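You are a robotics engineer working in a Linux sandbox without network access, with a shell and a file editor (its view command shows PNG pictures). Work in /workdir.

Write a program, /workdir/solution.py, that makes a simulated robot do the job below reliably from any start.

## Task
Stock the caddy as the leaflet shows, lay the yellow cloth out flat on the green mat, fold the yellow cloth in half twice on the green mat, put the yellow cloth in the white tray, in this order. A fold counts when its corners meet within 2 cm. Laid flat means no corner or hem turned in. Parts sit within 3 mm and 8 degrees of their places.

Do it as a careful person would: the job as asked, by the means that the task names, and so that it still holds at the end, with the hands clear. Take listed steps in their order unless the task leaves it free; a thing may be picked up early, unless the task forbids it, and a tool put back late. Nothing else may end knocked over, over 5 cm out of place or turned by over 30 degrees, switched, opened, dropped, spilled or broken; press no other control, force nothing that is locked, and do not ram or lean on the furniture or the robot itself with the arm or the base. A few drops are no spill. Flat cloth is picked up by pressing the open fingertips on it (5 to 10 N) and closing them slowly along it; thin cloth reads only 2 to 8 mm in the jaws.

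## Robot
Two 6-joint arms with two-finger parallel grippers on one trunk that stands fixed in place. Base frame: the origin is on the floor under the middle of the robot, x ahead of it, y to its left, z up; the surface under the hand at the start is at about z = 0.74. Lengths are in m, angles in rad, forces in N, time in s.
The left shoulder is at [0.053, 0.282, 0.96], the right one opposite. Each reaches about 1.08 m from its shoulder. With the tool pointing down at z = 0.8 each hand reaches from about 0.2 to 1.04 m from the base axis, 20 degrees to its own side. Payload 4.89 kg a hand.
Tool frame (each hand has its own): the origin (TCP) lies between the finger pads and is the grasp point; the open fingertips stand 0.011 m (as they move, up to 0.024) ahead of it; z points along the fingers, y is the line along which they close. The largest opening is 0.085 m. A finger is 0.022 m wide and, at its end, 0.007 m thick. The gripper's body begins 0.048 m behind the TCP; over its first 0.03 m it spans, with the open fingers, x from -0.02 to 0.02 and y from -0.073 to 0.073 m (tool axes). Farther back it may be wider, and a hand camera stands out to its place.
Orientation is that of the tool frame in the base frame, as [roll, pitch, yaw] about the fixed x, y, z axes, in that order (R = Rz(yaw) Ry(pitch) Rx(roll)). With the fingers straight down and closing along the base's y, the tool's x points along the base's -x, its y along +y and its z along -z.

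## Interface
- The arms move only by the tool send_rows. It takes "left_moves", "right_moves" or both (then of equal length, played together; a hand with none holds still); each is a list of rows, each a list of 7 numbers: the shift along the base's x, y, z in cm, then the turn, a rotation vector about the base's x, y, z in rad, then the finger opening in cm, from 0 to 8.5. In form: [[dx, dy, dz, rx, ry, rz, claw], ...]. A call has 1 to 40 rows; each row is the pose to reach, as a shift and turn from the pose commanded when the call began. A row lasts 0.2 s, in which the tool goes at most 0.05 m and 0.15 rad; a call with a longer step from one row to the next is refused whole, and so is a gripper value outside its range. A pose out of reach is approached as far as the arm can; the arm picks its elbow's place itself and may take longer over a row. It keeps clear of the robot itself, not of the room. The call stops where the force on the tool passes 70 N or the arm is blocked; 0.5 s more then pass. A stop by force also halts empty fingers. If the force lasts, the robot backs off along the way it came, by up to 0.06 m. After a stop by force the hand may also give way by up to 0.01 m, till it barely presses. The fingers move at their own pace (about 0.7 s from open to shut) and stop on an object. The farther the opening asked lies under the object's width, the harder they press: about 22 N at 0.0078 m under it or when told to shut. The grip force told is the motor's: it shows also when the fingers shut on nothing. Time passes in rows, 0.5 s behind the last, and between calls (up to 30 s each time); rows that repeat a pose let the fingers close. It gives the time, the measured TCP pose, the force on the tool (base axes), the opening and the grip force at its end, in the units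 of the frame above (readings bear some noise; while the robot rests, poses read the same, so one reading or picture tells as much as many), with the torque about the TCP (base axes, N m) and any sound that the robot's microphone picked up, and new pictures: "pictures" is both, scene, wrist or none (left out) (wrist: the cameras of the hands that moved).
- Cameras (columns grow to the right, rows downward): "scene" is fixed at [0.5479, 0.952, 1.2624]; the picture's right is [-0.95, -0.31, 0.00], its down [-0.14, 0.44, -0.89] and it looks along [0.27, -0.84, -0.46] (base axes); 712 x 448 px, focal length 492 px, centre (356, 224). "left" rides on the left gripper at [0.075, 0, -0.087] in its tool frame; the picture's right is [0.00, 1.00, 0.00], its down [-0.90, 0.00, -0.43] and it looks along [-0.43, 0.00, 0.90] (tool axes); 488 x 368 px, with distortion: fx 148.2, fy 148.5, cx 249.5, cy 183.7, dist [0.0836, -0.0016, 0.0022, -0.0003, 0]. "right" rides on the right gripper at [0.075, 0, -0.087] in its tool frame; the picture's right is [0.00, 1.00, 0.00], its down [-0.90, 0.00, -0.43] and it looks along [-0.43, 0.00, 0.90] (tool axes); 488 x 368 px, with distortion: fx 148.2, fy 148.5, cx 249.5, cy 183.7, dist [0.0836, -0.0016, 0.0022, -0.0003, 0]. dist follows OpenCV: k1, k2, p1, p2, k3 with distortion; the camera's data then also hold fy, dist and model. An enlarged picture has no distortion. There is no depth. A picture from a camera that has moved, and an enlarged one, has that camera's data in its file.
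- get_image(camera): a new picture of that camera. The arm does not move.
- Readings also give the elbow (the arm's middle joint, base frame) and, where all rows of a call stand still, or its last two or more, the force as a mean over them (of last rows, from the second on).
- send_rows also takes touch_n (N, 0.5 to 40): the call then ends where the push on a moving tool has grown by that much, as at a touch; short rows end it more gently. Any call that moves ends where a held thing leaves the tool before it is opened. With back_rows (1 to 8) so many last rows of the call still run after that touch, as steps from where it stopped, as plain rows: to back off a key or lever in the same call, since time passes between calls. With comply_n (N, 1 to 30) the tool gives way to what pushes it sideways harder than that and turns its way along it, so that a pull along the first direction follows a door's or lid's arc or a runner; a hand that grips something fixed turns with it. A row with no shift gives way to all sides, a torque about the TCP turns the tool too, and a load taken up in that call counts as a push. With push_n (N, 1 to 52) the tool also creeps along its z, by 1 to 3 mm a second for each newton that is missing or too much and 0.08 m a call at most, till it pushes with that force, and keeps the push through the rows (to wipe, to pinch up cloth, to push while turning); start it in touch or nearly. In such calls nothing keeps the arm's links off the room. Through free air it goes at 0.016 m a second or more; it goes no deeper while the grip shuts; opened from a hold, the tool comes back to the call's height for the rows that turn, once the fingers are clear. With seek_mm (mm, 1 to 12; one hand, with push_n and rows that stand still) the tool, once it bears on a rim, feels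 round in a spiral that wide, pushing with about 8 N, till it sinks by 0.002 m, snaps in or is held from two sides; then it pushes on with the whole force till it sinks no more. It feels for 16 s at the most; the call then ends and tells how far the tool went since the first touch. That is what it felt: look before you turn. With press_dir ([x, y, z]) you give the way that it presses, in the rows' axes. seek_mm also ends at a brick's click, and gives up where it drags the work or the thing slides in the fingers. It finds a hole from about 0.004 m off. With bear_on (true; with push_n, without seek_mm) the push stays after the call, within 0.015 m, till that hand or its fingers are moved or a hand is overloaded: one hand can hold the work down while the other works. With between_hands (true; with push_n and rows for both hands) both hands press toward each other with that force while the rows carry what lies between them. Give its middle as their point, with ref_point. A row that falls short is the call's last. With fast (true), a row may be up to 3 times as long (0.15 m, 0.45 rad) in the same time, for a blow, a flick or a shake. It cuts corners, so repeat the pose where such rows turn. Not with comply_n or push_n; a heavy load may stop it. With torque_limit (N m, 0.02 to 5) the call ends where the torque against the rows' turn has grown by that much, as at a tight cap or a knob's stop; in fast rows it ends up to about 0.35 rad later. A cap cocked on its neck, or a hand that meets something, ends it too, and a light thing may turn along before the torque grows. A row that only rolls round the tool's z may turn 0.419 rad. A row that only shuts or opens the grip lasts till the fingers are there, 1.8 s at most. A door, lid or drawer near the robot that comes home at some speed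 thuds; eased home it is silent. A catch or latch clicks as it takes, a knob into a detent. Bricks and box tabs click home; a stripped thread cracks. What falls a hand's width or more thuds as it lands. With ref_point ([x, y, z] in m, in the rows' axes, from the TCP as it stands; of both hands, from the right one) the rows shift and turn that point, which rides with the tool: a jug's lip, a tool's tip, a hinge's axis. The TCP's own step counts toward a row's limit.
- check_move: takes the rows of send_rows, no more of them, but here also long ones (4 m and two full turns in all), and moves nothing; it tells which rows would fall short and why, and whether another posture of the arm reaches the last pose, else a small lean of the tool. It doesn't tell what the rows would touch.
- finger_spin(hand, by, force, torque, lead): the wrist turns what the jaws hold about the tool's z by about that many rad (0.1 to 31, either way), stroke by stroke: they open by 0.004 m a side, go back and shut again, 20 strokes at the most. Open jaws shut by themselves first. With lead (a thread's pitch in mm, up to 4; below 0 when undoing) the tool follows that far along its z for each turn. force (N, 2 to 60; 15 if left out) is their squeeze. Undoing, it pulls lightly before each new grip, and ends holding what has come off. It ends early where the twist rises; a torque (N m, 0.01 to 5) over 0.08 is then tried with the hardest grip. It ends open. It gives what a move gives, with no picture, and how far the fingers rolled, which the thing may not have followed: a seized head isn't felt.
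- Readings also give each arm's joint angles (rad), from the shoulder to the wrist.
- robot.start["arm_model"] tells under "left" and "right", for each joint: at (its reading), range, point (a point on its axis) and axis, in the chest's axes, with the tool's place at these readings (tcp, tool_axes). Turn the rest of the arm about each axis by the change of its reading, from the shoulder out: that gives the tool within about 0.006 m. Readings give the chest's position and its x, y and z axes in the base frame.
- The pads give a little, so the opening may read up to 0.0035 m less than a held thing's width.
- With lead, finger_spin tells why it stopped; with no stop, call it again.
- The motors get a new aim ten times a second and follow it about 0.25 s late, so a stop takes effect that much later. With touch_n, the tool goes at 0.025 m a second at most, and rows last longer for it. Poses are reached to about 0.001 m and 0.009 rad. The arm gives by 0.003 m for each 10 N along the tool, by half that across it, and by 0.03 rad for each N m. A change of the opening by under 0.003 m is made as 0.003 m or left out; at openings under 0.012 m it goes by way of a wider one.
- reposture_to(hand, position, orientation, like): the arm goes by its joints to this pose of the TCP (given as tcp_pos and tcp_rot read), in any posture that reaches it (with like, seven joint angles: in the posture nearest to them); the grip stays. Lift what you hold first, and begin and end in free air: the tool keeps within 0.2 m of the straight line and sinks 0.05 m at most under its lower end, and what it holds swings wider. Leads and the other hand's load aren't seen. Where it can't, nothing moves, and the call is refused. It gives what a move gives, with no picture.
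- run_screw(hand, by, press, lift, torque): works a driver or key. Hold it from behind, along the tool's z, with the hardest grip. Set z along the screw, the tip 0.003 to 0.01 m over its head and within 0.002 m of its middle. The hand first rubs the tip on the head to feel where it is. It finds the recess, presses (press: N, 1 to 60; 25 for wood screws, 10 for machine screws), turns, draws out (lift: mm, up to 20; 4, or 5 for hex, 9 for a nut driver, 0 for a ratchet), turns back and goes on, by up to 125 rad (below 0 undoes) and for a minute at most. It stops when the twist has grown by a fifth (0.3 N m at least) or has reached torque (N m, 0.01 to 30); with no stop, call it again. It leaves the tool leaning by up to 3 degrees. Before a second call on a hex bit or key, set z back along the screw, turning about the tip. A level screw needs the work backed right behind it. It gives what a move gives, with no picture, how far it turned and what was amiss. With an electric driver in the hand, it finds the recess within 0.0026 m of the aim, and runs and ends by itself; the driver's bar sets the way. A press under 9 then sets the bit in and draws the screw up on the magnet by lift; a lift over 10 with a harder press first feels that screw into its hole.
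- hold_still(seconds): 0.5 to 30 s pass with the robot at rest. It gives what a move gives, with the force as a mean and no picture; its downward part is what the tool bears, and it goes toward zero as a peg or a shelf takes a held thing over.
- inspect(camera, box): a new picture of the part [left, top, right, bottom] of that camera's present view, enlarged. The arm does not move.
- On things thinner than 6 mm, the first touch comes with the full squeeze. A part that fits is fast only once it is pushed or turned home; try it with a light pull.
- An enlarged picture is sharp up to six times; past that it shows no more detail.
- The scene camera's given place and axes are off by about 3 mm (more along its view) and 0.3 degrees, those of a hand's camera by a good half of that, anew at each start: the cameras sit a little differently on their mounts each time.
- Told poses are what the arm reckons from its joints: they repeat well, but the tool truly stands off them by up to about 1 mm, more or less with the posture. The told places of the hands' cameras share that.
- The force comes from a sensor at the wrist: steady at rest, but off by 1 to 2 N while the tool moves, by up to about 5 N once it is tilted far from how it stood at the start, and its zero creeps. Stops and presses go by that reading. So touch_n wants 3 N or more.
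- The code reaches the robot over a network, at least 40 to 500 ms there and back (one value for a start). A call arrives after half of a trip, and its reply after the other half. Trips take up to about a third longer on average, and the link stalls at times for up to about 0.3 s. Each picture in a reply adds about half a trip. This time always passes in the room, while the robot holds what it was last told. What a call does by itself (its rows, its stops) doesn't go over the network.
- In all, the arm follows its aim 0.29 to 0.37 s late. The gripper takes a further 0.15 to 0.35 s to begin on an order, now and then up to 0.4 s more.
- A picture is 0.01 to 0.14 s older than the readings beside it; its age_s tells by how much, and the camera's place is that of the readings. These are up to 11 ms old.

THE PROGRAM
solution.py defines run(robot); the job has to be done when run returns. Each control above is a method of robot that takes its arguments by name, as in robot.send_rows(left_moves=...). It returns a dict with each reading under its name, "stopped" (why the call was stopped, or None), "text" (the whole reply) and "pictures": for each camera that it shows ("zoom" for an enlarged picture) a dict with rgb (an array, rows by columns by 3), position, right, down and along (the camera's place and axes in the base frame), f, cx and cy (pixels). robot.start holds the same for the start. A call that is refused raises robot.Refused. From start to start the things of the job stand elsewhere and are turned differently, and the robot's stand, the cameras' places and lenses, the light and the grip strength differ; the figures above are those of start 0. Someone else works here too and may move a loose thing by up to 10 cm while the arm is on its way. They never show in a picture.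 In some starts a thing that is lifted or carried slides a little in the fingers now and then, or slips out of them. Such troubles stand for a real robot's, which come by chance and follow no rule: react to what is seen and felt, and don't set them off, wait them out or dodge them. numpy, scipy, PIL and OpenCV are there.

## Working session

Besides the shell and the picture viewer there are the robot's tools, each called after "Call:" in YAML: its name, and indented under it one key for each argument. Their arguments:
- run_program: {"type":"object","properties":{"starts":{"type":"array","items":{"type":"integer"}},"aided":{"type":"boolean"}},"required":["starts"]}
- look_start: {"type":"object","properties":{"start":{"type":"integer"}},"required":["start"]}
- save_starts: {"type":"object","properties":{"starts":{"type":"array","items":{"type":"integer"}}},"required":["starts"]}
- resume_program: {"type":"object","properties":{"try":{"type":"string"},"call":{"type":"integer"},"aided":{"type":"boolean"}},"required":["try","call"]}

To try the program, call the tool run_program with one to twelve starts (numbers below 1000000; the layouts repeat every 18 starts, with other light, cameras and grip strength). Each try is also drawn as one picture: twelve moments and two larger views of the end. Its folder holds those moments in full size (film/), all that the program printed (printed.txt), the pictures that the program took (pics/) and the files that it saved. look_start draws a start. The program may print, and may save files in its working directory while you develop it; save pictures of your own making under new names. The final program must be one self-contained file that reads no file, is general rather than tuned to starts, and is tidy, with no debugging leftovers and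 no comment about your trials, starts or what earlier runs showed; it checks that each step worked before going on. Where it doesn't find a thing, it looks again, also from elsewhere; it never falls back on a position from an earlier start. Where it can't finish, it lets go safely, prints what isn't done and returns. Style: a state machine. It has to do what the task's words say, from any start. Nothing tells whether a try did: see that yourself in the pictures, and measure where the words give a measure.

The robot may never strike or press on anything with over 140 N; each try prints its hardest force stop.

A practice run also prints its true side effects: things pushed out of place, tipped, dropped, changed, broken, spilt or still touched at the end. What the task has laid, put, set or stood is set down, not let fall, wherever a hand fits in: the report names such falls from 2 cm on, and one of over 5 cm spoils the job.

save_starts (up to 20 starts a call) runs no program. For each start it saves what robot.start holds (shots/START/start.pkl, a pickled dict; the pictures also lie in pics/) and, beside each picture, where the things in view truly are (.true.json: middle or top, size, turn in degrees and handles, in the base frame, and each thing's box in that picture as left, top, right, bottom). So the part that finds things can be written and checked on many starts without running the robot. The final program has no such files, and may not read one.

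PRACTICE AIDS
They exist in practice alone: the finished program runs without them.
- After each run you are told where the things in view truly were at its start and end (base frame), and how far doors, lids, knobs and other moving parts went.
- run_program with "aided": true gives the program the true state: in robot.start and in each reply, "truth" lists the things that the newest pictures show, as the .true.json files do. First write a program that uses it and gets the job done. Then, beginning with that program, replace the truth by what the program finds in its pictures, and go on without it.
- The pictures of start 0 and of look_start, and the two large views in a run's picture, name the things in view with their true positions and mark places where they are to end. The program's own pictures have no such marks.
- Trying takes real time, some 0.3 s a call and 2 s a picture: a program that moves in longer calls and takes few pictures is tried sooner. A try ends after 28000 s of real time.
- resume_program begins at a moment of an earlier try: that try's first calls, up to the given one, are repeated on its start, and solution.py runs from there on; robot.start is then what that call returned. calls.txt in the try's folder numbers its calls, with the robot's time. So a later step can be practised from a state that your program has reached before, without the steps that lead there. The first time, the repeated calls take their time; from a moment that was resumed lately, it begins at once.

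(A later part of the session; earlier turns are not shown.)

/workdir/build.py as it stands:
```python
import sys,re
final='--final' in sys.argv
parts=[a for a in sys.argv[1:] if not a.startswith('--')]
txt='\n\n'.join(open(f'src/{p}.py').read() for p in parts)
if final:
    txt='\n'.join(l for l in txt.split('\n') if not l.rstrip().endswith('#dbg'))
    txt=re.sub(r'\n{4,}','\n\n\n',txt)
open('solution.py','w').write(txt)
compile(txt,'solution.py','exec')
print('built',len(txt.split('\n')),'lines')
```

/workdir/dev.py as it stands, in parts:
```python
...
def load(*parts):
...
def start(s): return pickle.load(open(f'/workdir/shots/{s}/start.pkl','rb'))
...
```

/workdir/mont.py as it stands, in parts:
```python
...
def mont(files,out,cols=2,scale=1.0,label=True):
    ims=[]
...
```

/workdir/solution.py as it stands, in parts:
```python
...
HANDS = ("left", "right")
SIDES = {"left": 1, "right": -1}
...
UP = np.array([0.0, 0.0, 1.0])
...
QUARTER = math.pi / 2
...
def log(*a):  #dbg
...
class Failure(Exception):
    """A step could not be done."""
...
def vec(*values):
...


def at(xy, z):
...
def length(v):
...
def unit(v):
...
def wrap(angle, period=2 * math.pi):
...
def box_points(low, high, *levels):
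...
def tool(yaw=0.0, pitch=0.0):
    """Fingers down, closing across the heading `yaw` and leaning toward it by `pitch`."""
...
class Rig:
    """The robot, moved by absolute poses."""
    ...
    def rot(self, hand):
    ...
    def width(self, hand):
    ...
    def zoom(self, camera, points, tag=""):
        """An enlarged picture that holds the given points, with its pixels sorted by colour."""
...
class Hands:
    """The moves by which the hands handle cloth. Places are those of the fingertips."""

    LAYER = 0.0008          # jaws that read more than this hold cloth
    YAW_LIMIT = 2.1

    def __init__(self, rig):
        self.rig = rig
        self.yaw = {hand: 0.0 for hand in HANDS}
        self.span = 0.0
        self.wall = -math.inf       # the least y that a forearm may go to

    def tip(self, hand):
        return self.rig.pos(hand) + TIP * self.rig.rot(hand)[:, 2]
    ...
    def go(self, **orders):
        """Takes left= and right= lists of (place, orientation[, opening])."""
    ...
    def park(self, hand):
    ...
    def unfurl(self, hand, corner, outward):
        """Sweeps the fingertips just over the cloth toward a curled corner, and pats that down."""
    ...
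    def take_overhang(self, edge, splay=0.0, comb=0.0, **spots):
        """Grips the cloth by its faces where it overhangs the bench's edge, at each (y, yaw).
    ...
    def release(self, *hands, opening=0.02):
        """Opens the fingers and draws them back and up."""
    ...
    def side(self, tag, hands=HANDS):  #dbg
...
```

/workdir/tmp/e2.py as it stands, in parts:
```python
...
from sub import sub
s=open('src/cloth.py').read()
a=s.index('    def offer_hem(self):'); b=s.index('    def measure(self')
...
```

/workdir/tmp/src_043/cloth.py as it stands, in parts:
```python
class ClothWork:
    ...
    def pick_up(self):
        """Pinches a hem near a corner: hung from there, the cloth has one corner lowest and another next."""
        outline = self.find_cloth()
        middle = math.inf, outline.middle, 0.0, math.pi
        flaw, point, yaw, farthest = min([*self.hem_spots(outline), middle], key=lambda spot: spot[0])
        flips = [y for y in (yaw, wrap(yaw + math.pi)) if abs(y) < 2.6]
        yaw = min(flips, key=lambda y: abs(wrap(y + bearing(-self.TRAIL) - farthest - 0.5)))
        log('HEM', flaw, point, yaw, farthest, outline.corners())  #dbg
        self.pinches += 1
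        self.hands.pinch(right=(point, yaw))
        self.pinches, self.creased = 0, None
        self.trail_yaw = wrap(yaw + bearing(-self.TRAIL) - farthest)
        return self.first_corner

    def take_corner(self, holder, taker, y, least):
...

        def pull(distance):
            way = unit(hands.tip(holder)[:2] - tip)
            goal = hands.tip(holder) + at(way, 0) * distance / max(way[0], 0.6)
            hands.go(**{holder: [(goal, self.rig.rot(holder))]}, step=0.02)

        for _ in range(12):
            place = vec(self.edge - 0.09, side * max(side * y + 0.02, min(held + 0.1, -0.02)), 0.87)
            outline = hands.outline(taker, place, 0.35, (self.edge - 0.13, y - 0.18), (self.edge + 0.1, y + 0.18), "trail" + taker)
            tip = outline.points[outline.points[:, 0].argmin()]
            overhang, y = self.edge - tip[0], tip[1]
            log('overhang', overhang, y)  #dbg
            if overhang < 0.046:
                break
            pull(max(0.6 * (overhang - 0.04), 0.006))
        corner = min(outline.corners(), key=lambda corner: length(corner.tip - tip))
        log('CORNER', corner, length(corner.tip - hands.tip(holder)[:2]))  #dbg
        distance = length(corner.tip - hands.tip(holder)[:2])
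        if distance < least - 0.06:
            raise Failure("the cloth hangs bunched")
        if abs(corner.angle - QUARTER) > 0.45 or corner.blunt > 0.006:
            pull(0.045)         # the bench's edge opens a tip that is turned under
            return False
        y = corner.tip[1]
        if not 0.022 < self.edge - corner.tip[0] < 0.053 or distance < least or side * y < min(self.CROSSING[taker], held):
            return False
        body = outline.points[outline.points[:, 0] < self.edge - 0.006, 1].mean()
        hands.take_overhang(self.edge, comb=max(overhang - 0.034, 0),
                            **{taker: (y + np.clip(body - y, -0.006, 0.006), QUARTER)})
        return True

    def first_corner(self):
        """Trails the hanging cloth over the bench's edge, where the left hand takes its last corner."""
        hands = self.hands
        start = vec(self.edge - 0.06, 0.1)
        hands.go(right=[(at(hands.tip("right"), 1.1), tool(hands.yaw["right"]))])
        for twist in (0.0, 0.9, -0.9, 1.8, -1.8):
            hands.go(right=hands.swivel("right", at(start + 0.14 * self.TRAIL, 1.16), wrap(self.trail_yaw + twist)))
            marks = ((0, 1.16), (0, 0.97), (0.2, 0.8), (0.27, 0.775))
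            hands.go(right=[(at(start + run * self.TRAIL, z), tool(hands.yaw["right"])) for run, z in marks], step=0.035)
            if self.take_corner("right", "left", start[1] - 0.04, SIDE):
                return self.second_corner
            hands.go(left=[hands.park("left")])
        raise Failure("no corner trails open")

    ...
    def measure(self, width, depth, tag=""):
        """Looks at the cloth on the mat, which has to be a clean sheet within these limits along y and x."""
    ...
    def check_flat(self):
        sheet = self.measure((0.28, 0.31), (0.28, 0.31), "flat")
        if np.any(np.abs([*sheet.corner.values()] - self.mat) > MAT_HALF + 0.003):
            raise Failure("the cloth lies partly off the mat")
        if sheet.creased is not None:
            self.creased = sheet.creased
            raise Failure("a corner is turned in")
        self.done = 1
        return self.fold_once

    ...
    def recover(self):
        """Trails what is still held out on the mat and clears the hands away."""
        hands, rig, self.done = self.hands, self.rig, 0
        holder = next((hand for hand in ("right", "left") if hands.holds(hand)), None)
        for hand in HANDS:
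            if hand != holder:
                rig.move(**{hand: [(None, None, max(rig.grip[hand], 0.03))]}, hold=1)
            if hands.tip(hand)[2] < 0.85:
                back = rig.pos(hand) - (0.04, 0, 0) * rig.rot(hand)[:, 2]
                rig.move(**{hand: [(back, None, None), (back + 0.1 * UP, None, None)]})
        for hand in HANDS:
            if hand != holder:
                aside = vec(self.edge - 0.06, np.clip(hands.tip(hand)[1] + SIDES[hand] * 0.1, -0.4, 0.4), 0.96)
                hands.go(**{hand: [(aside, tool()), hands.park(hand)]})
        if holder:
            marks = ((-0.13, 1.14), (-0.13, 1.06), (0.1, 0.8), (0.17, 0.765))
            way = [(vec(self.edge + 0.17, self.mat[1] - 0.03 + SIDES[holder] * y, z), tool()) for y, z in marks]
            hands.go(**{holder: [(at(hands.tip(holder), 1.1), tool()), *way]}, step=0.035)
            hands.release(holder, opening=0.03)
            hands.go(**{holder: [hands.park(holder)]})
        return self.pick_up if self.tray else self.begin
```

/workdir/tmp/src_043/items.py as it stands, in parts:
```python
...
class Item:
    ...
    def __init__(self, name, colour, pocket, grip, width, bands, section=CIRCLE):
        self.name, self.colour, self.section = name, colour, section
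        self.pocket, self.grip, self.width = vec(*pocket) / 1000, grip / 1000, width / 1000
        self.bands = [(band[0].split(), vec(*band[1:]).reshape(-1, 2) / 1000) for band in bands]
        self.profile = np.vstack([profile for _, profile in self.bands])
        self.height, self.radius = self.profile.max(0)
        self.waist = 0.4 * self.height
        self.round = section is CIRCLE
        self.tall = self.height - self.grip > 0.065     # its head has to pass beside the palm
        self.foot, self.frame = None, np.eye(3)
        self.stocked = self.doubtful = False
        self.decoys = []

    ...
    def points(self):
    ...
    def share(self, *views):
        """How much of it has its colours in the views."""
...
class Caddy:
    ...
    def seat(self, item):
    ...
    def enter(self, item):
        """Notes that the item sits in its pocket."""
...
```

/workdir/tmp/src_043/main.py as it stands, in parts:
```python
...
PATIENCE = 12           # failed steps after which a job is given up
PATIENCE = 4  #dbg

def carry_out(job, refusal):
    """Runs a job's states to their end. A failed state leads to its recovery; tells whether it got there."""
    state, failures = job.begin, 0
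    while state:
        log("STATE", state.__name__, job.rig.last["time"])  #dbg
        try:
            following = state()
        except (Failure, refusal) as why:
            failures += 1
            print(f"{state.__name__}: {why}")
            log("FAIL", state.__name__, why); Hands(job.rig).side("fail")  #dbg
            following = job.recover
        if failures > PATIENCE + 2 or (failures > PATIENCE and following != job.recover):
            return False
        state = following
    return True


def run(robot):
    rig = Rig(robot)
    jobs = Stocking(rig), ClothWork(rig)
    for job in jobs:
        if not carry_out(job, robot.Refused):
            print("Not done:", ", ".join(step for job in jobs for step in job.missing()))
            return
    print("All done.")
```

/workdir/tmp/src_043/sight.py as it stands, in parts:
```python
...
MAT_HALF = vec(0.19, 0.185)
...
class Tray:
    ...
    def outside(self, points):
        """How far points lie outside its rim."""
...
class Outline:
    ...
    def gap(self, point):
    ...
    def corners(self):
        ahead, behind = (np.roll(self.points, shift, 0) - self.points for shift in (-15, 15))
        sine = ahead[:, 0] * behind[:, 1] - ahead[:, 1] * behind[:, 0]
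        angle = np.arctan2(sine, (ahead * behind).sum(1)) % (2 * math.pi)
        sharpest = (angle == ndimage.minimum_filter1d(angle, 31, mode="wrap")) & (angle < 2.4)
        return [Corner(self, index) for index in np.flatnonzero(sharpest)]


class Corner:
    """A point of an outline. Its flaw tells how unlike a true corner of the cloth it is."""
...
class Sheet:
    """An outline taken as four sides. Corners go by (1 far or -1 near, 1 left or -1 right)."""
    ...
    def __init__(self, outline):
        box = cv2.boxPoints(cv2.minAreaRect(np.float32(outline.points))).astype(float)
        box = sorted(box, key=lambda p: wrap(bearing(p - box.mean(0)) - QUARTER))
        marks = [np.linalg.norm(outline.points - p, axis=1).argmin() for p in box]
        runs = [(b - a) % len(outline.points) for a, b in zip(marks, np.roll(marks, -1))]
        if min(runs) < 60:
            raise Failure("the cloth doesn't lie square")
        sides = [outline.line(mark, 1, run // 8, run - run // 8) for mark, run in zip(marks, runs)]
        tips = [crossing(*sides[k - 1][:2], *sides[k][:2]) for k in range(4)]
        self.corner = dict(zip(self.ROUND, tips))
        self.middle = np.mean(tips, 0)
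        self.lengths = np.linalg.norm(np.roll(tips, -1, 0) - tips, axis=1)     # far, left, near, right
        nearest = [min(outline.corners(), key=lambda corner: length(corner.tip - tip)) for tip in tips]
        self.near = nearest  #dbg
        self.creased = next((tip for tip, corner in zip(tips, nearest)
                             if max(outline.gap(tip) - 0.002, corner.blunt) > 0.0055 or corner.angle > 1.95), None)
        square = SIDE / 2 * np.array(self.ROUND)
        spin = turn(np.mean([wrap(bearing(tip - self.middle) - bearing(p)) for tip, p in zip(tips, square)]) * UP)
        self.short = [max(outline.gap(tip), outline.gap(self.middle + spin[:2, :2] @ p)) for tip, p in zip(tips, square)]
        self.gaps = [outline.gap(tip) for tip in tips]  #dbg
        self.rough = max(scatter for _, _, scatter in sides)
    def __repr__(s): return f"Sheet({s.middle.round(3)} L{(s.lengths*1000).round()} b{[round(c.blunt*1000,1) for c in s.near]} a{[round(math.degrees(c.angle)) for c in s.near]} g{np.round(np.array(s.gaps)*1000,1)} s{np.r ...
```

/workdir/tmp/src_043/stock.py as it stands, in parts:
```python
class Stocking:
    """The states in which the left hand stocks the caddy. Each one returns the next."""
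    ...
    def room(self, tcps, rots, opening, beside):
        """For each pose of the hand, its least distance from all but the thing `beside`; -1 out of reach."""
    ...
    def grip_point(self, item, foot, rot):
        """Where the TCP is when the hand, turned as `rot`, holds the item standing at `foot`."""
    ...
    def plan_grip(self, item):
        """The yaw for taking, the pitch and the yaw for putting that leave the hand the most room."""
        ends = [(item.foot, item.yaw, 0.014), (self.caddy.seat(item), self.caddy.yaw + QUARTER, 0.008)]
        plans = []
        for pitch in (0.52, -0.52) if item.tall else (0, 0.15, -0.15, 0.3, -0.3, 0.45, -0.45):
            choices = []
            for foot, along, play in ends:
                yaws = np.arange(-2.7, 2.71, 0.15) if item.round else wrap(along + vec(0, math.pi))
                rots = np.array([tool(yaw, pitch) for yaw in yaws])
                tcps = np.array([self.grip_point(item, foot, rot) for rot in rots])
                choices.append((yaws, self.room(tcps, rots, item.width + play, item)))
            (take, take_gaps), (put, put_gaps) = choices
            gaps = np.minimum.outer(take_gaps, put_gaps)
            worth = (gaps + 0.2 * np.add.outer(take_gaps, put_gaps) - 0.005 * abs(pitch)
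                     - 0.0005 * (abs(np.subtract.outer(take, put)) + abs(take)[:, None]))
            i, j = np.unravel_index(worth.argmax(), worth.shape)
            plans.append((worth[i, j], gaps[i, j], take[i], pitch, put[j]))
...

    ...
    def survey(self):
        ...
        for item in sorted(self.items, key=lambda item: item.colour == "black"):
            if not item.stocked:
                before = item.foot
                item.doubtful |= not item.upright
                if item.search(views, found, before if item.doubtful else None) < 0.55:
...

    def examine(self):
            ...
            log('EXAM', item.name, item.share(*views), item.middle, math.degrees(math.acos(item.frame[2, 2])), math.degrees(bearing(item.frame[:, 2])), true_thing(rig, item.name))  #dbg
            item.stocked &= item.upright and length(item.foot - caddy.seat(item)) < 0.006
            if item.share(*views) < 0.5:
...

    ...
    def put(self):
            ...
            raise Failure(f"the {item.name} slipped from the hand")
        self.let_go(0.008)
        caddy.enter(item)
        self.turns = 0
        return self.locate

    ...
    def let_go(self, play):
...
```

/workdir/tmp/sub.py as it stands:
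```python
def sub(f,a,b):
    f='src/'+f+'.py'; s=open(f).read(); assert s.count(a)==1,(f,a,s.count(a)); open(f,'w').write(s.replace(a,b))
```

View /workdir/tmp/m.png

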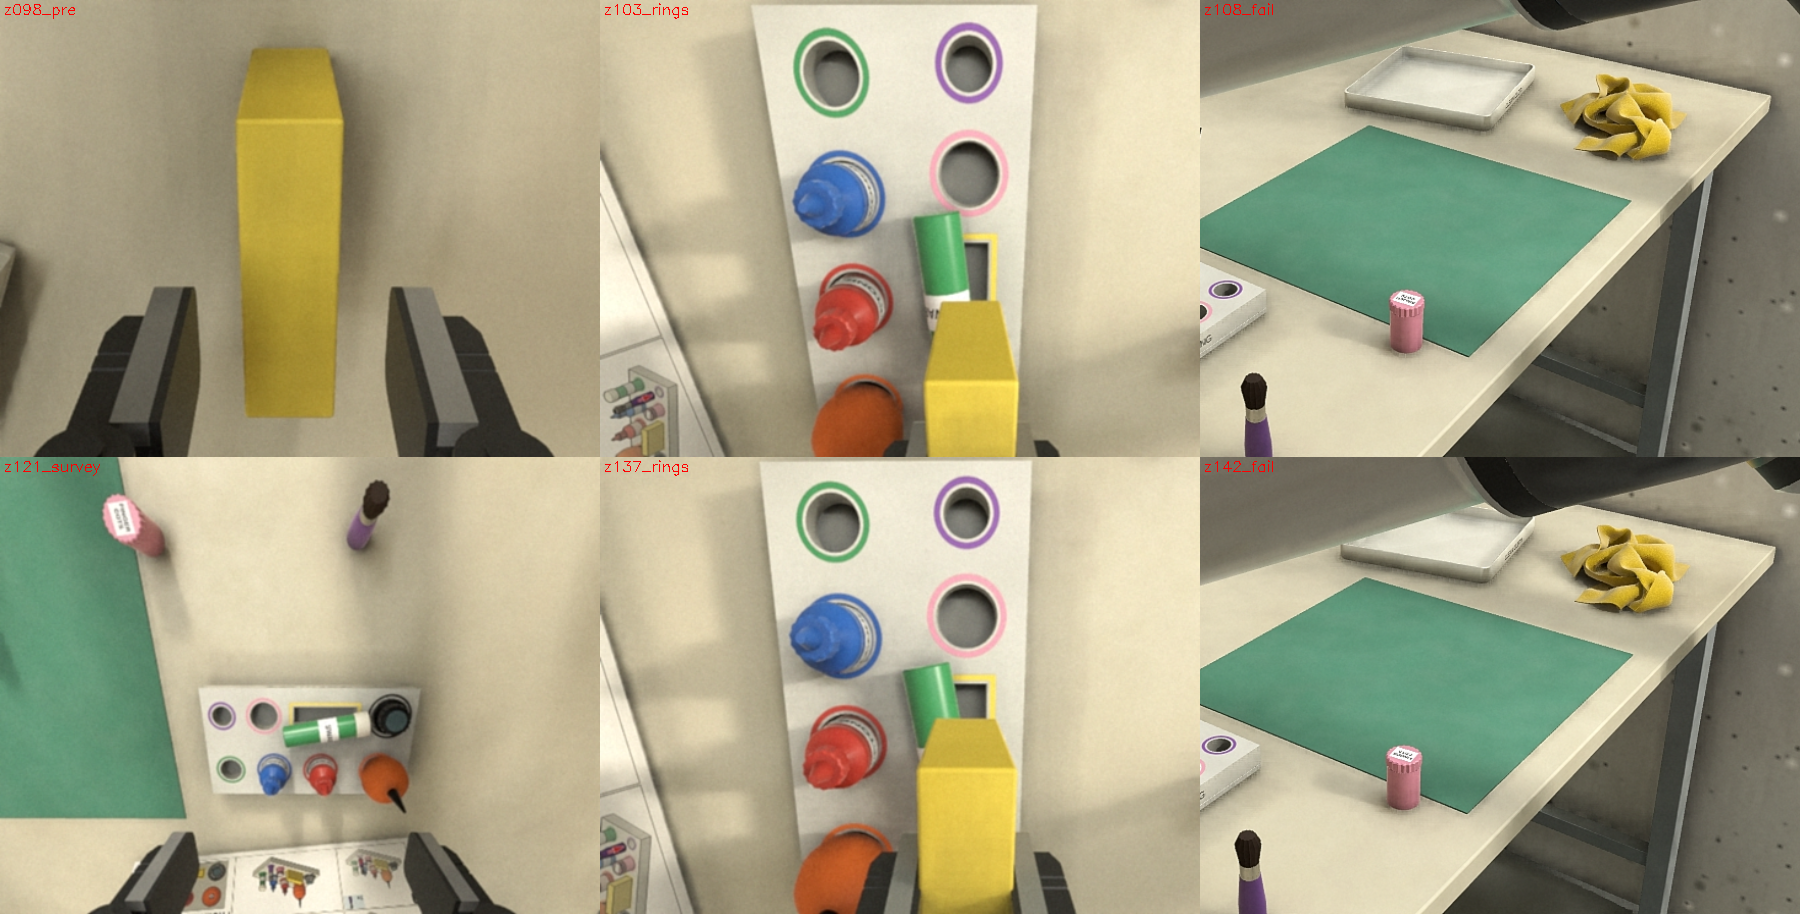

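```bash
cd /workdir && python3 - <<'E'
import pickle,glob
for f in sorted(glob.glob('runs/041_start12/z*.pkl'))[17:28]:
    d=pickle.load(open(f,'rb'))
    print(f[-18:],[(t['centre'],t['tilt']) for t in d['truth'] or [] if t['name']=='swab tube'])
E
awk '/#66 /,/#94 /' runs/041_start12/log.txt | cut -c1-200
```

```text
12/z062_around.pkl [([0.749, 0.386, 0.787], 0)]
art12/z063_top.pkl [([0.749, 0.386, 0.787], 0)]
art12/z066_pre.pkl [([0.749, 0.386, 0.787], 0)]
t12/z071_rings.pkl [([0.92, 0.245, 0.927], 0)]
12/z078_around.pkl [([0.868, 0.355, 0.781], 90)]
art12/z079_top.pkl [([0.868, 0.355, 0.781], 90)]
art12/z082_pre.pkl [([0.868, 0.355, 0.781], 90)]
t12/z087_rings.pkl [([0.868, 0.355, 0.781], 90)]
12/z094_around.pkl [([0.868, 0.353, 0.781], 90)]
art12/z095_top.pkl [([0.868, 0.353, 0.781], 90)]
art12/z098_pre.pkl [([0.868, 0.353, 0.781], 90)]
  #66 zoom left pre
PRE 0.8784 0.7139
  #67 t=138.4 l:[0.7493, 0.3854, 0.8035] F[-0.5, 0.1, 0.6] w0.0387 g0.1
  #68 t=140.7 l:[0.7493, 0.3854, 0.8036] F[-0.2, -0.2, 0.7] w0.0248 g23.7
GRIP 0.0248
STATE put 140.7
  #69 t=142.8 l:[0.7493, 0.3855, 0.9457] F[-0.2, -0.3, 0.1] w0.0248 g24.1
  #70 t=145.5 l:[0.9204, 0.2445, 0.9459] F[-0.6, -0.2, 0.0] w0.0248 g23.7
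  #71 zoom left rings
RINGS 5 [-0.3148 -0.4953  0.    ] 0.0041
  #72 t=147.8 l:[0.9202, 0.2449, 0.8913] F[0.1, 0.2, 0.5] w0.0248 g23.7
  #73 t=149.6 l:[0.9202, 0.2435, 0.8439] F[-0.2, -0.1, 0.7] w0.0248 g23.8
  #74 t=153.1 l:[0.9208, 0.2441, 0.814] F[0.2, -0.1, 2.2] w0.0248 g23.5 stopped in row 12 (left hand): the force on the tool changed by as much as was asked; the commanded pose now lies on the row's l
DOWN 0.7503 [ 0.2 -0.1  2.2]
  #75 t=155.0 l:[0.9208, 0.244, 0.8139] F[0.1, -0.4, 0.7] w0.0325 g0.1
  #76 t=156.7 l:[0.9207, 0.2435, 0.9299] F[-0.1, -0.3, -0.2] w0.0325 g0.1
STATE locate 156.7
PLAN inspection loupe 0.012 [0.15 0.   0.6 ]
  #77 t=160.6 l:[0.7988, 0.5555, 0.9301] F[0.1, -0.7, 0.3] w0.0853 g0.1
  #78 zoom left around
  near inspection loupe 0.5803
  near lens brush 0.693
  #79 zoom left top
TOP inspection loupe 0.616 0.0014 (array([-0.7,  1.7]), None)
STATE take 160.6
PLAN inspection loupe 0.012 [0.15 0.   0.6 ]
  #80 t=164.2 l:[0.7455, 0.447, 0.9047] F[0.2, -0.3, 0.5] w0.0465 g0.1
  #81 t=165.9 l:[0.7454, 0.4459, 0.826] F[0.0, -0.3, 0.3] w0.0465 g0.1
  #82 zoom left pre
PRE 0.7485 1.6664
  #83 t=169.2 l:[0.7454, 0.4468, 0.7929] F[0.0, -0.2, 0.2] w0.0465 g0.1
  #84 t=171.3 l:[0.7453, 0.4468, 0.7931] F[-0.3, -0.3, 0.2] w0.0325 g23.5
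GRIP 0.0325
STATE put 171.3
  #85 t=173.5 l:[0.7458, 0.4468, 0.9353] F[-0.3, -0.3, -0.9] w0.0325 g23.2
  #86 t=175.6 l:[0.8549, 0.4307, 0.9352] F[0.0, -0.4, 0.0] w0.0325 g23.7
  #87 zoom left rings
RINGS 3 [-0.0263  1.307   0.    ] 0.0011
  #88 t=177.9 l:[0.8556, 0.4326, 0.8814] F[0.4, -0.3, -0.6] w0.032 g24.0
  #89 t=179.6 l:[0.8555, 0.4327, 0.8331] F[0.2, -0.5, 0.1] w0.032 g23.7
  #90 t=183.2 l:[0.8549, 0.4317, 0.8012] F[0.0, -0.6, 1.1] w0.032 g23.8 stopped in row 12 (left hand): the force on the tool changed by as much as was asked; the commanded pose now lies on the row's l
DOWN 0.748 [ 0.  -0.6  1.1]
  #91 t=185.1 l:[0.8549, 0.4317, 0.8012] F[-0.1, -0.4, 0.3] w0.04 g0.1
  #92 t=186.8 l:[0.8548, 0.4321, 0.9297] F[-0.1, 0.1, -0.4] w0.04 g0.0
STATE locate 186.8
PLAN lens tissue pack 0.0119 [0.3986 0.     1.5719]
  #93 t=188.7 l:[0.8362, 0.556, 0.9304] F[0.1, -0.7, -0.2] w0.0853 g0.1
  #94 zoom left around
```

```bash
cd /workdir && grep -E "^(DOWN|SEEK|RINGS|PLAN|FAIL|CALIB)" runs/041_start10/log.txt | uniq | head -40 | cut -c1-120; python3 - <<'E'
import pickle,glob
last=None
for f in sorted(glob.glob('runs/041_start10/z*.pkl'),key=lambda f:int(f.split('/')[-1][1:].split('_')[0])):
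    d=pickle.load(open(f,'rb'))
    c=[(t['centre'],t['yaw']) for t in d['truth'] or [] if t['name']=='cleaning caddy']
    if c and c!=last: print(f[-20:],c); last=c
E
```

```text
CALIB 24 [  0.1129   0.6008   0.342   -0.2524  -0.2875  -0.126  937.5942 289.7992  -2.4957] 3.3469
PLAN air blower 0.012 [-0.15  0.52 -0.15]
RINGS 8 [0.5615 0.975  0.    ] -0.0027
DOWN 0.7496 [-0.4 -1.2  0.7]
PLAN acetone dropper 0.012 [0.15 0.15 0.6 ]
RINGS 7 [ 0.0393 -0.8519  0.    ] 0.0002
DOWN 0.7479 [-1.1  0.1  4.6]
PLAN alcohol dropper 0.012 [-0.    0.15  0.75]
RINGS 6 [-0.2306  0.1153  0.    ] 0.0021
DOWN 0.7478 [2.1 0.4 4.4]
PLAN swab tube 0.012 [0.15 0.3  0.75]
RINGS 5 [-0.2757 -0.2999  0.    ] 0.0019
DOWN 0.7474 [-0.4  0.   5.2]
PLAN inspection loupe 0.012 [0.15 0.   0.6 ]
RINGS 4 [-0.0761  0.8732  0.    ] -0.0017
DOWN 0.7486 [-0.3 -0.3  1. ]
PLAN lens tissue pack 0.012 [1.223  0.     1.5691]
PLAN lens tissue pack 0.012 [1.2289 0.     1.5691]
RINGS 3 [-0.263   0.0153  0.    ] -0.0014
DOWN 0.7486 [-0.7 -0.2  1.4]
PLAN finger cot tub 0.0106 [0.15 0.   1.05]
RINGS 2 [ 0.2009 -0.521   0.    ] -0.0014
DOWN 0.7549 [ 0.4 -0.7  1.5]
PLAN lens brush 0.012 [0.15 0.15 1.05]
RINGS 1 [ 0.0794 -0.1552  0.    ] -0.0014
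DOWN 0.7478 [-0.1 -0.4  2.6]
FAIL first_corner the cloth hangs bunched
FAIL first_corner the cloth doesn't show
FAIL align_hem the near hem isn't straight
FAIL check_flat a corner is turned in
FAIL align_hem the near hem isn't straight
rt10/z003_survey.pkl [([0.94, 0.29, 0.754], -90.0)]
/z404_trailright.pkl [([0.944, 0.289, 0.754], -88.0)]
/z407_trailright.pkl [([0.946, 0.288, 0.754], -87.0)]
art10/z437_under.pkl [([0.947, 0.288, 0.754], -87.0)]
```

```bash
cd /workdir && grep "^CHECK" runs/041_start10/log.txt | cut -c1-150; awk '/#392 /,/#412 /' runs/041_start10/log.txt | grep -v "^   cloth" | cut -c1-200; python3 - <<'E'
import pickle,cv2,glob
from mont import mont
ims=[]
for n in (398,401,404,407):
  for f in glob.glob(f'runs/041_start10/z{n}_*.pkl'):
    d=pickle.load(open(f,'rb')); im=d['pic']['rgb'][:,:,::-1].copy()
    if im.shape[1]>500: im=im[:,62:650]
    ims.append(cv2.resize(im,(480,365)))
mont(ims,'tmp/m.png',4,1.0)
E
```

```text
CHECK air blower 0.8627 (array([-1.5, -0.9]), None) {'name': 'air blower', 'centre': [0.972, 0.376, 0.81], 'size': [0.052, 0.052, 0.125], 'yaw': 102.0
CHECK acetone dropper 0.8473 (array([-0.7, -0.6]), None) {'name': 'acetone dropper', 'centre': [0.971, 0.305, 0.793], 'size': [0.032, 0.032, 0.09], 'y
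CHECK alcohol dropper 0.8691 (array([-0.9, -1.1]), None) {'name': 'alcohol dropper', 'centre': [0.971, 0.249, 0.793], 'size': [0.032, 0.032, 0.09], 'y
CHECK swab tube 0.6651 (array([-1.1, -0.1]), None) {'name': 'swab tube', 'centre': [0.971, 0.194, 0.795], 'size': [0.027, 0.027, 0.095], 'yaw': -148.0
CHECK inspection loupe 0.7628 (array([-0.7, -1.3]), None) {'name': 'inspection loupe', 'centre': [0.906, 0.383, 0.771], 'size': [0.04, 0.04, 0.046], '
CHECK lens tissue pack 0.9623 (array([-0.1,  0. ]), -0.1) {'name': 'lens tissue pack', 'centre': [0.905, 0.308, 0.779], 'size': [0.07, 0.02, 0.062], '
CHECK finger cot tub 0.83 (array([-1. , -1.2]), None) {'name': 'finger cot tub', 'centre': [0.906, 0.239, 0.773], 'size': [0.032, 0.032, 0.05], 'yaw':
CHECK lens brush 0.8534 (array([-1. , -0.1]), None) {'name': 'lens brush', 'centre': [0.906, 0.19, 0.794], 'size': [0.021, 0.021, 0.092], 'yaw': -44.0
  #392 zoom right trailright
overhang 0.0624 0.0063
  #393 t=654.1 l:[0.8642, 0.1197, 0.7838] F[-0.9, -1.1, -0.2] w0.0021 g20.4
  #394 t=655.3 r:[0.545, -0.0141, 0.8926] F[-1.0, -0.2, -0.7] w0.0853 g0.0
  #395 zoom right trailright
overhang 0.0583 0.0253
  #396 t=656.5 l:[0.877, 0.1241, 0.783] F[-1.0, -1.1, -0.1] w0.0021 g20.4
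  #397 t=657.6 r:[0.5458, 0.0057, 0.8915] F[-1.4, -0.8, -1.0] w0.0853 g0.0
  #398 zoom right trailright
overhang 0.055 0.0402
  #399 t=658.9 l:[0.8863, 0.1258, 0.7835] F[-5.5, -1.3, 0.6] w0.0021 g20.6
  #400 t=660.0 r:[0.5445, 0.0199, 0.8923] F[-0.8, -0.6, -0.4] w0.0853 g0.1
  #401 zoom right trailright
overhang 0.0509 0.0521
  #402 t=661.2 l:[0.8943, 0.1281, 0.7848] F[-6.1, -1.6, 2.1] w0.0021 g21.2
  #403 t=662.4 r:[0.5449, 0.02, 0.8921] F[-1.5, -0.5, -0.4] w0.0853 g0.1
  #404 zoom right trailright
overhang 0.0438 0.0613
  #405 t=663.6 l:[0.9002, 0.129, 0.7855] F[-8.4, -2.2, 4.0] w0.0021 g20.9
  #406 t=664.7 r:[0.5446, 0.02, 0.8924] F[-0.7, -0.7, -0.2] w0.0853 g0.0
  #407 zoom right trailright
overhang 0.037 0.0593
CORNER C([0.605 0.071] a97 b2.5 f3.7) 0.2947
  #408 t=668.3 r:[0.5683, 0.0658, 0.8379] F[-1.3, 0.4, -0.4] w0.0653 g0.0
  #409 t=670.9 r:[0.6242, 0.0652, 0.7316] F[-1.5, 1.9, 1.0] w0.0653 g0.1
  #410 zoom right under
  #411 t=673.5 r:[0.6138, 0.0651, 0.762] F[-1.4, 2.1, 0.5] w0.0543 g0.1
  #412 t=674.8 r:[0.6013, 0.0651, 0.7489] F[-1.0, 1.9, 1.4] w0.0125 g0.0
```

```bash
cd /workdir
python3 - <<'E'
import sys; sys.path.insert(0,'tmp')
from sub import sub
s=open('src/cloth.py').read()
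a=s.index("        def pull(distance):"); b=s.index("    def first_corner(self):")
s=s[:a]+'''        def pull(distance):
            way = unit(hands.tip(holder)[:2] - tip)
            goal = hands.tip(holder) + at(way, 0) * distance / max(way[0], 0.6)
            goal[1] = min(goal[1], self.mat[1] + 0.145)     # clear of the caddy
            hands.go(**{holder: [(goal, self.rig.rot(holder))]}, step=0.02)

        for _ in range(24):
            place = vec(self.edge - 0.09, side * max(side * y + 0.02, min(held + 0.1, -0.02)), 0.87)
            low, high = (self.edge - 0.13, y - 0.18), (self.edge + 0.1, y + 0.18)
            outline = hands.outline(taker, place, 0.35, low, high, "trail" + taker)
            tip = outline.points[outline.points[:, 0].argmin()]
            overhang, y = self.edge - tip[0], tip[1]
            corner = outline.corner_near(tip)
            ready = 1.12 < corner.angle < 1.8 and corner.blunt < 0.006 and 0.022 < self.edge - corner.tip[0] < 0.053
            log('overhang', overhang, y, corner)  #dbg
            if overhang < (0.046 if ready else 0.022):      # a tip that droops looks blunt until it is drawn up
                break
            pull(max(0.6 * (overhang - 0.04), 0.006 if ready else 0.009))
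        distance, y = length((corner.tip if ready else tip) - hands.tip(holder)[:2]), corner.tip[1]
        log('CORNER', corner, distance)  #dbg
        if distance < least - 0.06:
            raise Failure("the cloth hangs bunched")
        if ready and (distance < least or side * y < min(self.CROSSING[taker], held)):
            return False
        if ready:
            body = outline.points[outline.points[:, 0] < self.edge - 0.006, 1].mean()
            hands.take_overhang(self.edge, comb=max(overhang - 0.034, 0),
                                **{taker: (y + np.clip(body - y, -0.006, 0.006), QUARTER)})
            if self.rig.width(taker) < hands.DOUBLED:
                return True
            hands.release(taker)
        pull(0.05)          # the bench's edge opens a tip that is turned under
        return False

'''+s[b:]
open('src/cloth.py','w').write(s)
sub('hands',"    YAW_LIMIT = 2.1\n","    DOUBLED = 0.0025        # and more than this, two layers of it\n    YAW_LIMIT = 2.1\n")
sub('cloth','''        middle = math.inf, outline.middle, 0.0, math.pi
''','''        inner = np.vstack([outline.middle, (outline.middle + outline.points[::20]) / 2])
        middle = math.inf, inner[np.minimum(abs(self.tray.outside(inner)), 0.06).argmax()], 0.0, math.pi
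''')
sub('cloth','''        sheet = self.measure((0.28, 0.31), (0.28, 0.31), "flat")
        if np.any(np.abs([*sheet.corner.values()] - self.mat) > MAT_HALF + 0.003):
            raise Failure("the cloth lies partly off the mat")
        if sheet.creased is not None:
            self.creased = sheet.creased
            raise Failure("a corner is turned in")
''','''        """Looks at the spread cloth and smooths out curled corners."""
        hands, limits = self.hands, [(0.28, 0.31)] * 2
        sheet = self.measure(*limits, "flat")
        curled = [key for key, gap in sheet.gap.items() if 0.0065 < gap < 0.014]
        for key in curled:
            hand, other = HANDS[::key[1]]
            hands.go(**{other: [hands.park(other)]})
            hands.unfurl(hand, sheet.corner[key], unit(sheet.corner[key] - sheet.middle))
        if curled:
            sheet = self.measure(*limits, "wiped")
        if np.any(np.abs([*sheet.corner.values()] - self.mat) > MAT_HALF + 0.003):
            raise Failure("the cloth lies partly off the mat")
        self.creased = sheet.turned_in()
        if self.creased is not None:
            raise Failure("a corner is turned in")
''')
sub('cloth','''            marks = ((-0.13, 1.14), (-0.13, 1.06), (0.1, 0.8), (0.17, 0.765))
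            way = [(vec(self.edge + 0.17, self.mat[1] - 0.03 + SIDES[holder] * y, z), tool()) for y, z in marks]
            hands.go(**{holder: [(at(hands.tip(holder), 1.1), tool()), *way]}, step=0.035)
''','''            start, end = vec(self.edge - 0.06, -SIDES[holder] * 0.1), self.mat + (0.145, SIDES[holder] * 0.12)
            marks = ((0.3, 1.17), (0, 1.17), (0, 1.0), (0.45, 0.81), (0.8, 0.78), (1, 0.765))
            way = [(at(start + share * (end - start), z), tool()) for share, z in marks]
            hands.go(**{holder: [(at(hands.tip(holder), 1.1), tool()), *way]}, step=0.035)
''')
sub('cloth','''        """Trails what is still held out on the mat and clears the hands away."""''','''        """Trails what is still held over the bench's edge onto the mat, and clears the hands away."""''')
sub('cloth','''(back + 0.1 * UP, None, None)]})''','''(back + 0.1 * UP, None, None)]}, step=0.02)''')
sub('sight','''        sharpest = (angle == ndimage.minimum_filter1d(angle, 31, mode="wrap")) & (angle < 2.4)
        return [Corner(self, index) for index in np.flatnonzero(sharpest)]
''','''        sharpest = (angle == ndimage.minimum_filter1d(angle, 31, mode="wrap")) & (angle <= max(2.4, angle.min()))
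        return [Corner(self, index) for index in np.flatnonzero(sharpest)]

    def corner_near(self, point):
        return min(self.corners(), key=lambda corner: length(corner.tip - point))
''')
s=open('src/sight.py').read()
a=s.index("        nearest = [min(outline.corners()")
s=s[:a]+'''        self.rough = max(scatter for _, _, scatter in sides)
        self.gap = {key: outline.gap(tip) for key, tip in self.corner.items()}
        self.angle = {key: outline.corner_near(tip).angle for key, tip in self.corner.items()}

    def turned_in(self):
        """Where a corner is missing from the square, if one is."""
        return next((tip for key, tip in self.corner.items() if self.gap[key] > 0.008 or self.angle[key] > 1.95), None)
    def __repr__(s): return f"Sheet({s.middle.round(3)} L{(s.lengths*1000).round()} a{[round(math.degrees(c)) for c in s.angle.values()]} g{np.round(np.array([*s.gap.values()])*1000,1)} r{s.rough*1000:.1f})"  #dbg
'''
open('src/sight.py','w').write(s)
s=open('src/main.py').read()
a=s.index('def carry_out'); b=s.index('def run(')
s=s[:a]+'''def carry_out(job, refusal):
    """Runs a job's states to their end. A failed state leads to its recovery; tells whether it got there."""
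    state, failures, in_a_row = job.begin, 0, 0
    while state:
        log("STATE", state.__name__, job.rig.last["time"])  #dbg
        if in_a_row > 3 or (failures > PATIENCE and not in_a_row):
            return False
        try:
            state, in_a_row = state(), 0
        except (Failure, refusal, ValueError) as why:
            print(f"{state.__name__}: {why}")
            log("FAIL", state.__name__, why); Hands(job.rig).side("fail")  #dbg
            if isinstance(why, ValueError): import traceback; log(traceback.format_exc())  #dbg
            state, failures, in_a_row = job.recover, failures + 1, in_a_row + 1
    return True


'''+s[b:]
open('src/main.py','w').write(s)
E
cat > tmp/room.py <<'E'
import sys,pickle; sys.path.insert(0,'.')
import os; os.chdir('/workdir/tmp')
exec(open('../solution.py').read())
class R: start=pickle.load(open('../shots/0/start.pkl','rb'))
rig=Rig(R); 
for cx,cy in ((0.89,0.29),(0.94,0.39),(0.94,0.29)):
  st=Stocking(rig); st.caddy.middle=vec(cx,cy)
  for it in st.items: it.foot=vec(0.7,0.9,0.74)
  for it in st.items:
    out=[]
    for play in (0.008,0.014,0.018):
        best=[]
        for pitch in (0.52,-0.52) if it.tall else (0,0.15,0.3):
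            yaws=np.arange(-2.7,2.71,0.15) if it.round else wrap(QUARTER+vec(0,math.pi))
            rots=np.array([tool(y,pitch) for y in yaws]); tcps=np.array([st.grip_point(it,st.caddy.seat(it),r) for r in rots])
            best.append(st.room(tcps,rots,it.width+play,it).max())
        out.append(np.round(np.array(best)*1000,1))
    print(it.name,*out); st.caddy.enter(it)
E
python3 build.py base colour items stock sight hands cloth main && python3 tmp/room.py
```

```text
built 1802 lines
air blower [12. 12.] [12. 12.] [12. 12.]
acetone dropper [12. 12. 12.] [12. 12. 12.] [12. 12. 12.]
alcohol dropper [12. 12. 12.] [12. 12. 12.] [12. 12. 12.]
swab tube [12. 12. 12.] [12. 12. 12.] [12. 12. 12.]
inspection loupe [12. 12. 12.] [12. 12. 12.] [12. 12. 12.]
lens tissue pack [11.3 12.  12. ] [ 8.6  9.4 10.1] [7.1 7.7 8.2]
finger cot tub [10.  10.3 11.2] [ 9.5 10.  10.2] [ 9.4 10.4  8.6]
lens brush [10.4 12.  12. ] [10.4 12.  12. ] [10.4 12.  12. ]
air blower [12. 12.] [12. 12.] [12. 12.]
acetone dropper [-1000.    12.    12.] [-1000.    12.    12.] [-1000.    12.    12.]
alcohol dropper [-1000.    12.    12.] [-1000.    12.    12.] [-1000.    12.    12.]
swab tube [-1000.    12.    12.] [-1000.    12.    12.] [-1000.    12.    12.]
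inspection loupe [12. 12. 12.] [12. 12. 12.] [12. 12. 12.]
lens tissue pack [11.3 12.  12. ] [ 8.6  9.4 10.1] [7.1 7.7 8.2]
finger cot tub [10.  10.3 11.2] [ 9.5 10.  10.2] [ 9.4 10.4  8.6]
lens brush [10.4 12.  12. ] [10.4 12.  12. ] [10.4 12.  12. ]
air blower [12. 12.] [12. 12.] [12. 12.]
acetone dropper [-1000.    12.    12.] [-1000.    12.    12.] [-1000.    12.    12.]
alcohol dropper [-1000.    12.    12.] [-1000.    12.    12.] [-1000.    12.    12.]
swab tube [-1000.      5.5    12. ] [-1000.      5.6    11.9] [-1000.      4.5    12. ]
inspection loupe [12. 12. 12.] [12. 12. 12.] [12. 12. 12.]
lens tissue pack [11.3 12.  12. ] [ 8.6  9.4 10.1] [7.1 7.7 8.2]
finger cot tub [10.  10.3 11.2] [ 9.5 10.  10.2] [ 9.4 10.4  8.6]
lens brush [10.4 12.  12. ] [10.4 12.  12. ] [10.4 12.  12. ]
```

```bash
cd /workdir && python3 - <<'E'
import sys; sys.path.insert(0,'tmp')
from sub import sub
sub('items',"        self.tall = ","        self.play = 0.018 if self.round else 0.01       # how far the jaws open to leave it in its pocket\n        self.tall = ")
sub('stock',"self.caddy.yaw + QUARTER, 0.008)]","self.caddy.yaw + QUARTER, item.play)]")
sub('stock','''        self.let_go(0.008)
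        caddy.enter(item)
        self.turns = 0
''','''        self.let_go(item.play)
        caddy.enter(item)
        view = rig.zoom("left", box_points(item.foot - 0.04, item.foot + 0.04, CADDY_Z, POCKET_Z + item.height), "seated")
        log('SEATED', item.share(view))  #dbg
        if item.share(view) < 0.3:
            item.stocked = False
            raise Failure(f"the {item.name} doesn't show in its pocket")
        self.turns = 0
''')
sub('stock',"item.stocked &= item.upright and","item.stocked = item.upright and")
sub('stock','''            if not item.stocked:
                before = item.foot
''','''            if item.stocked:
                item.doubtful |= item.share(views[2]) < 0.3
            else:
                before = item.foot
''')
E
python3 build.py base colour items stock sight hands cloth main && python3 -m pyflakes solution.py | head
```

```text
built 1810 lines
python3.13: No module named pyflakes
```

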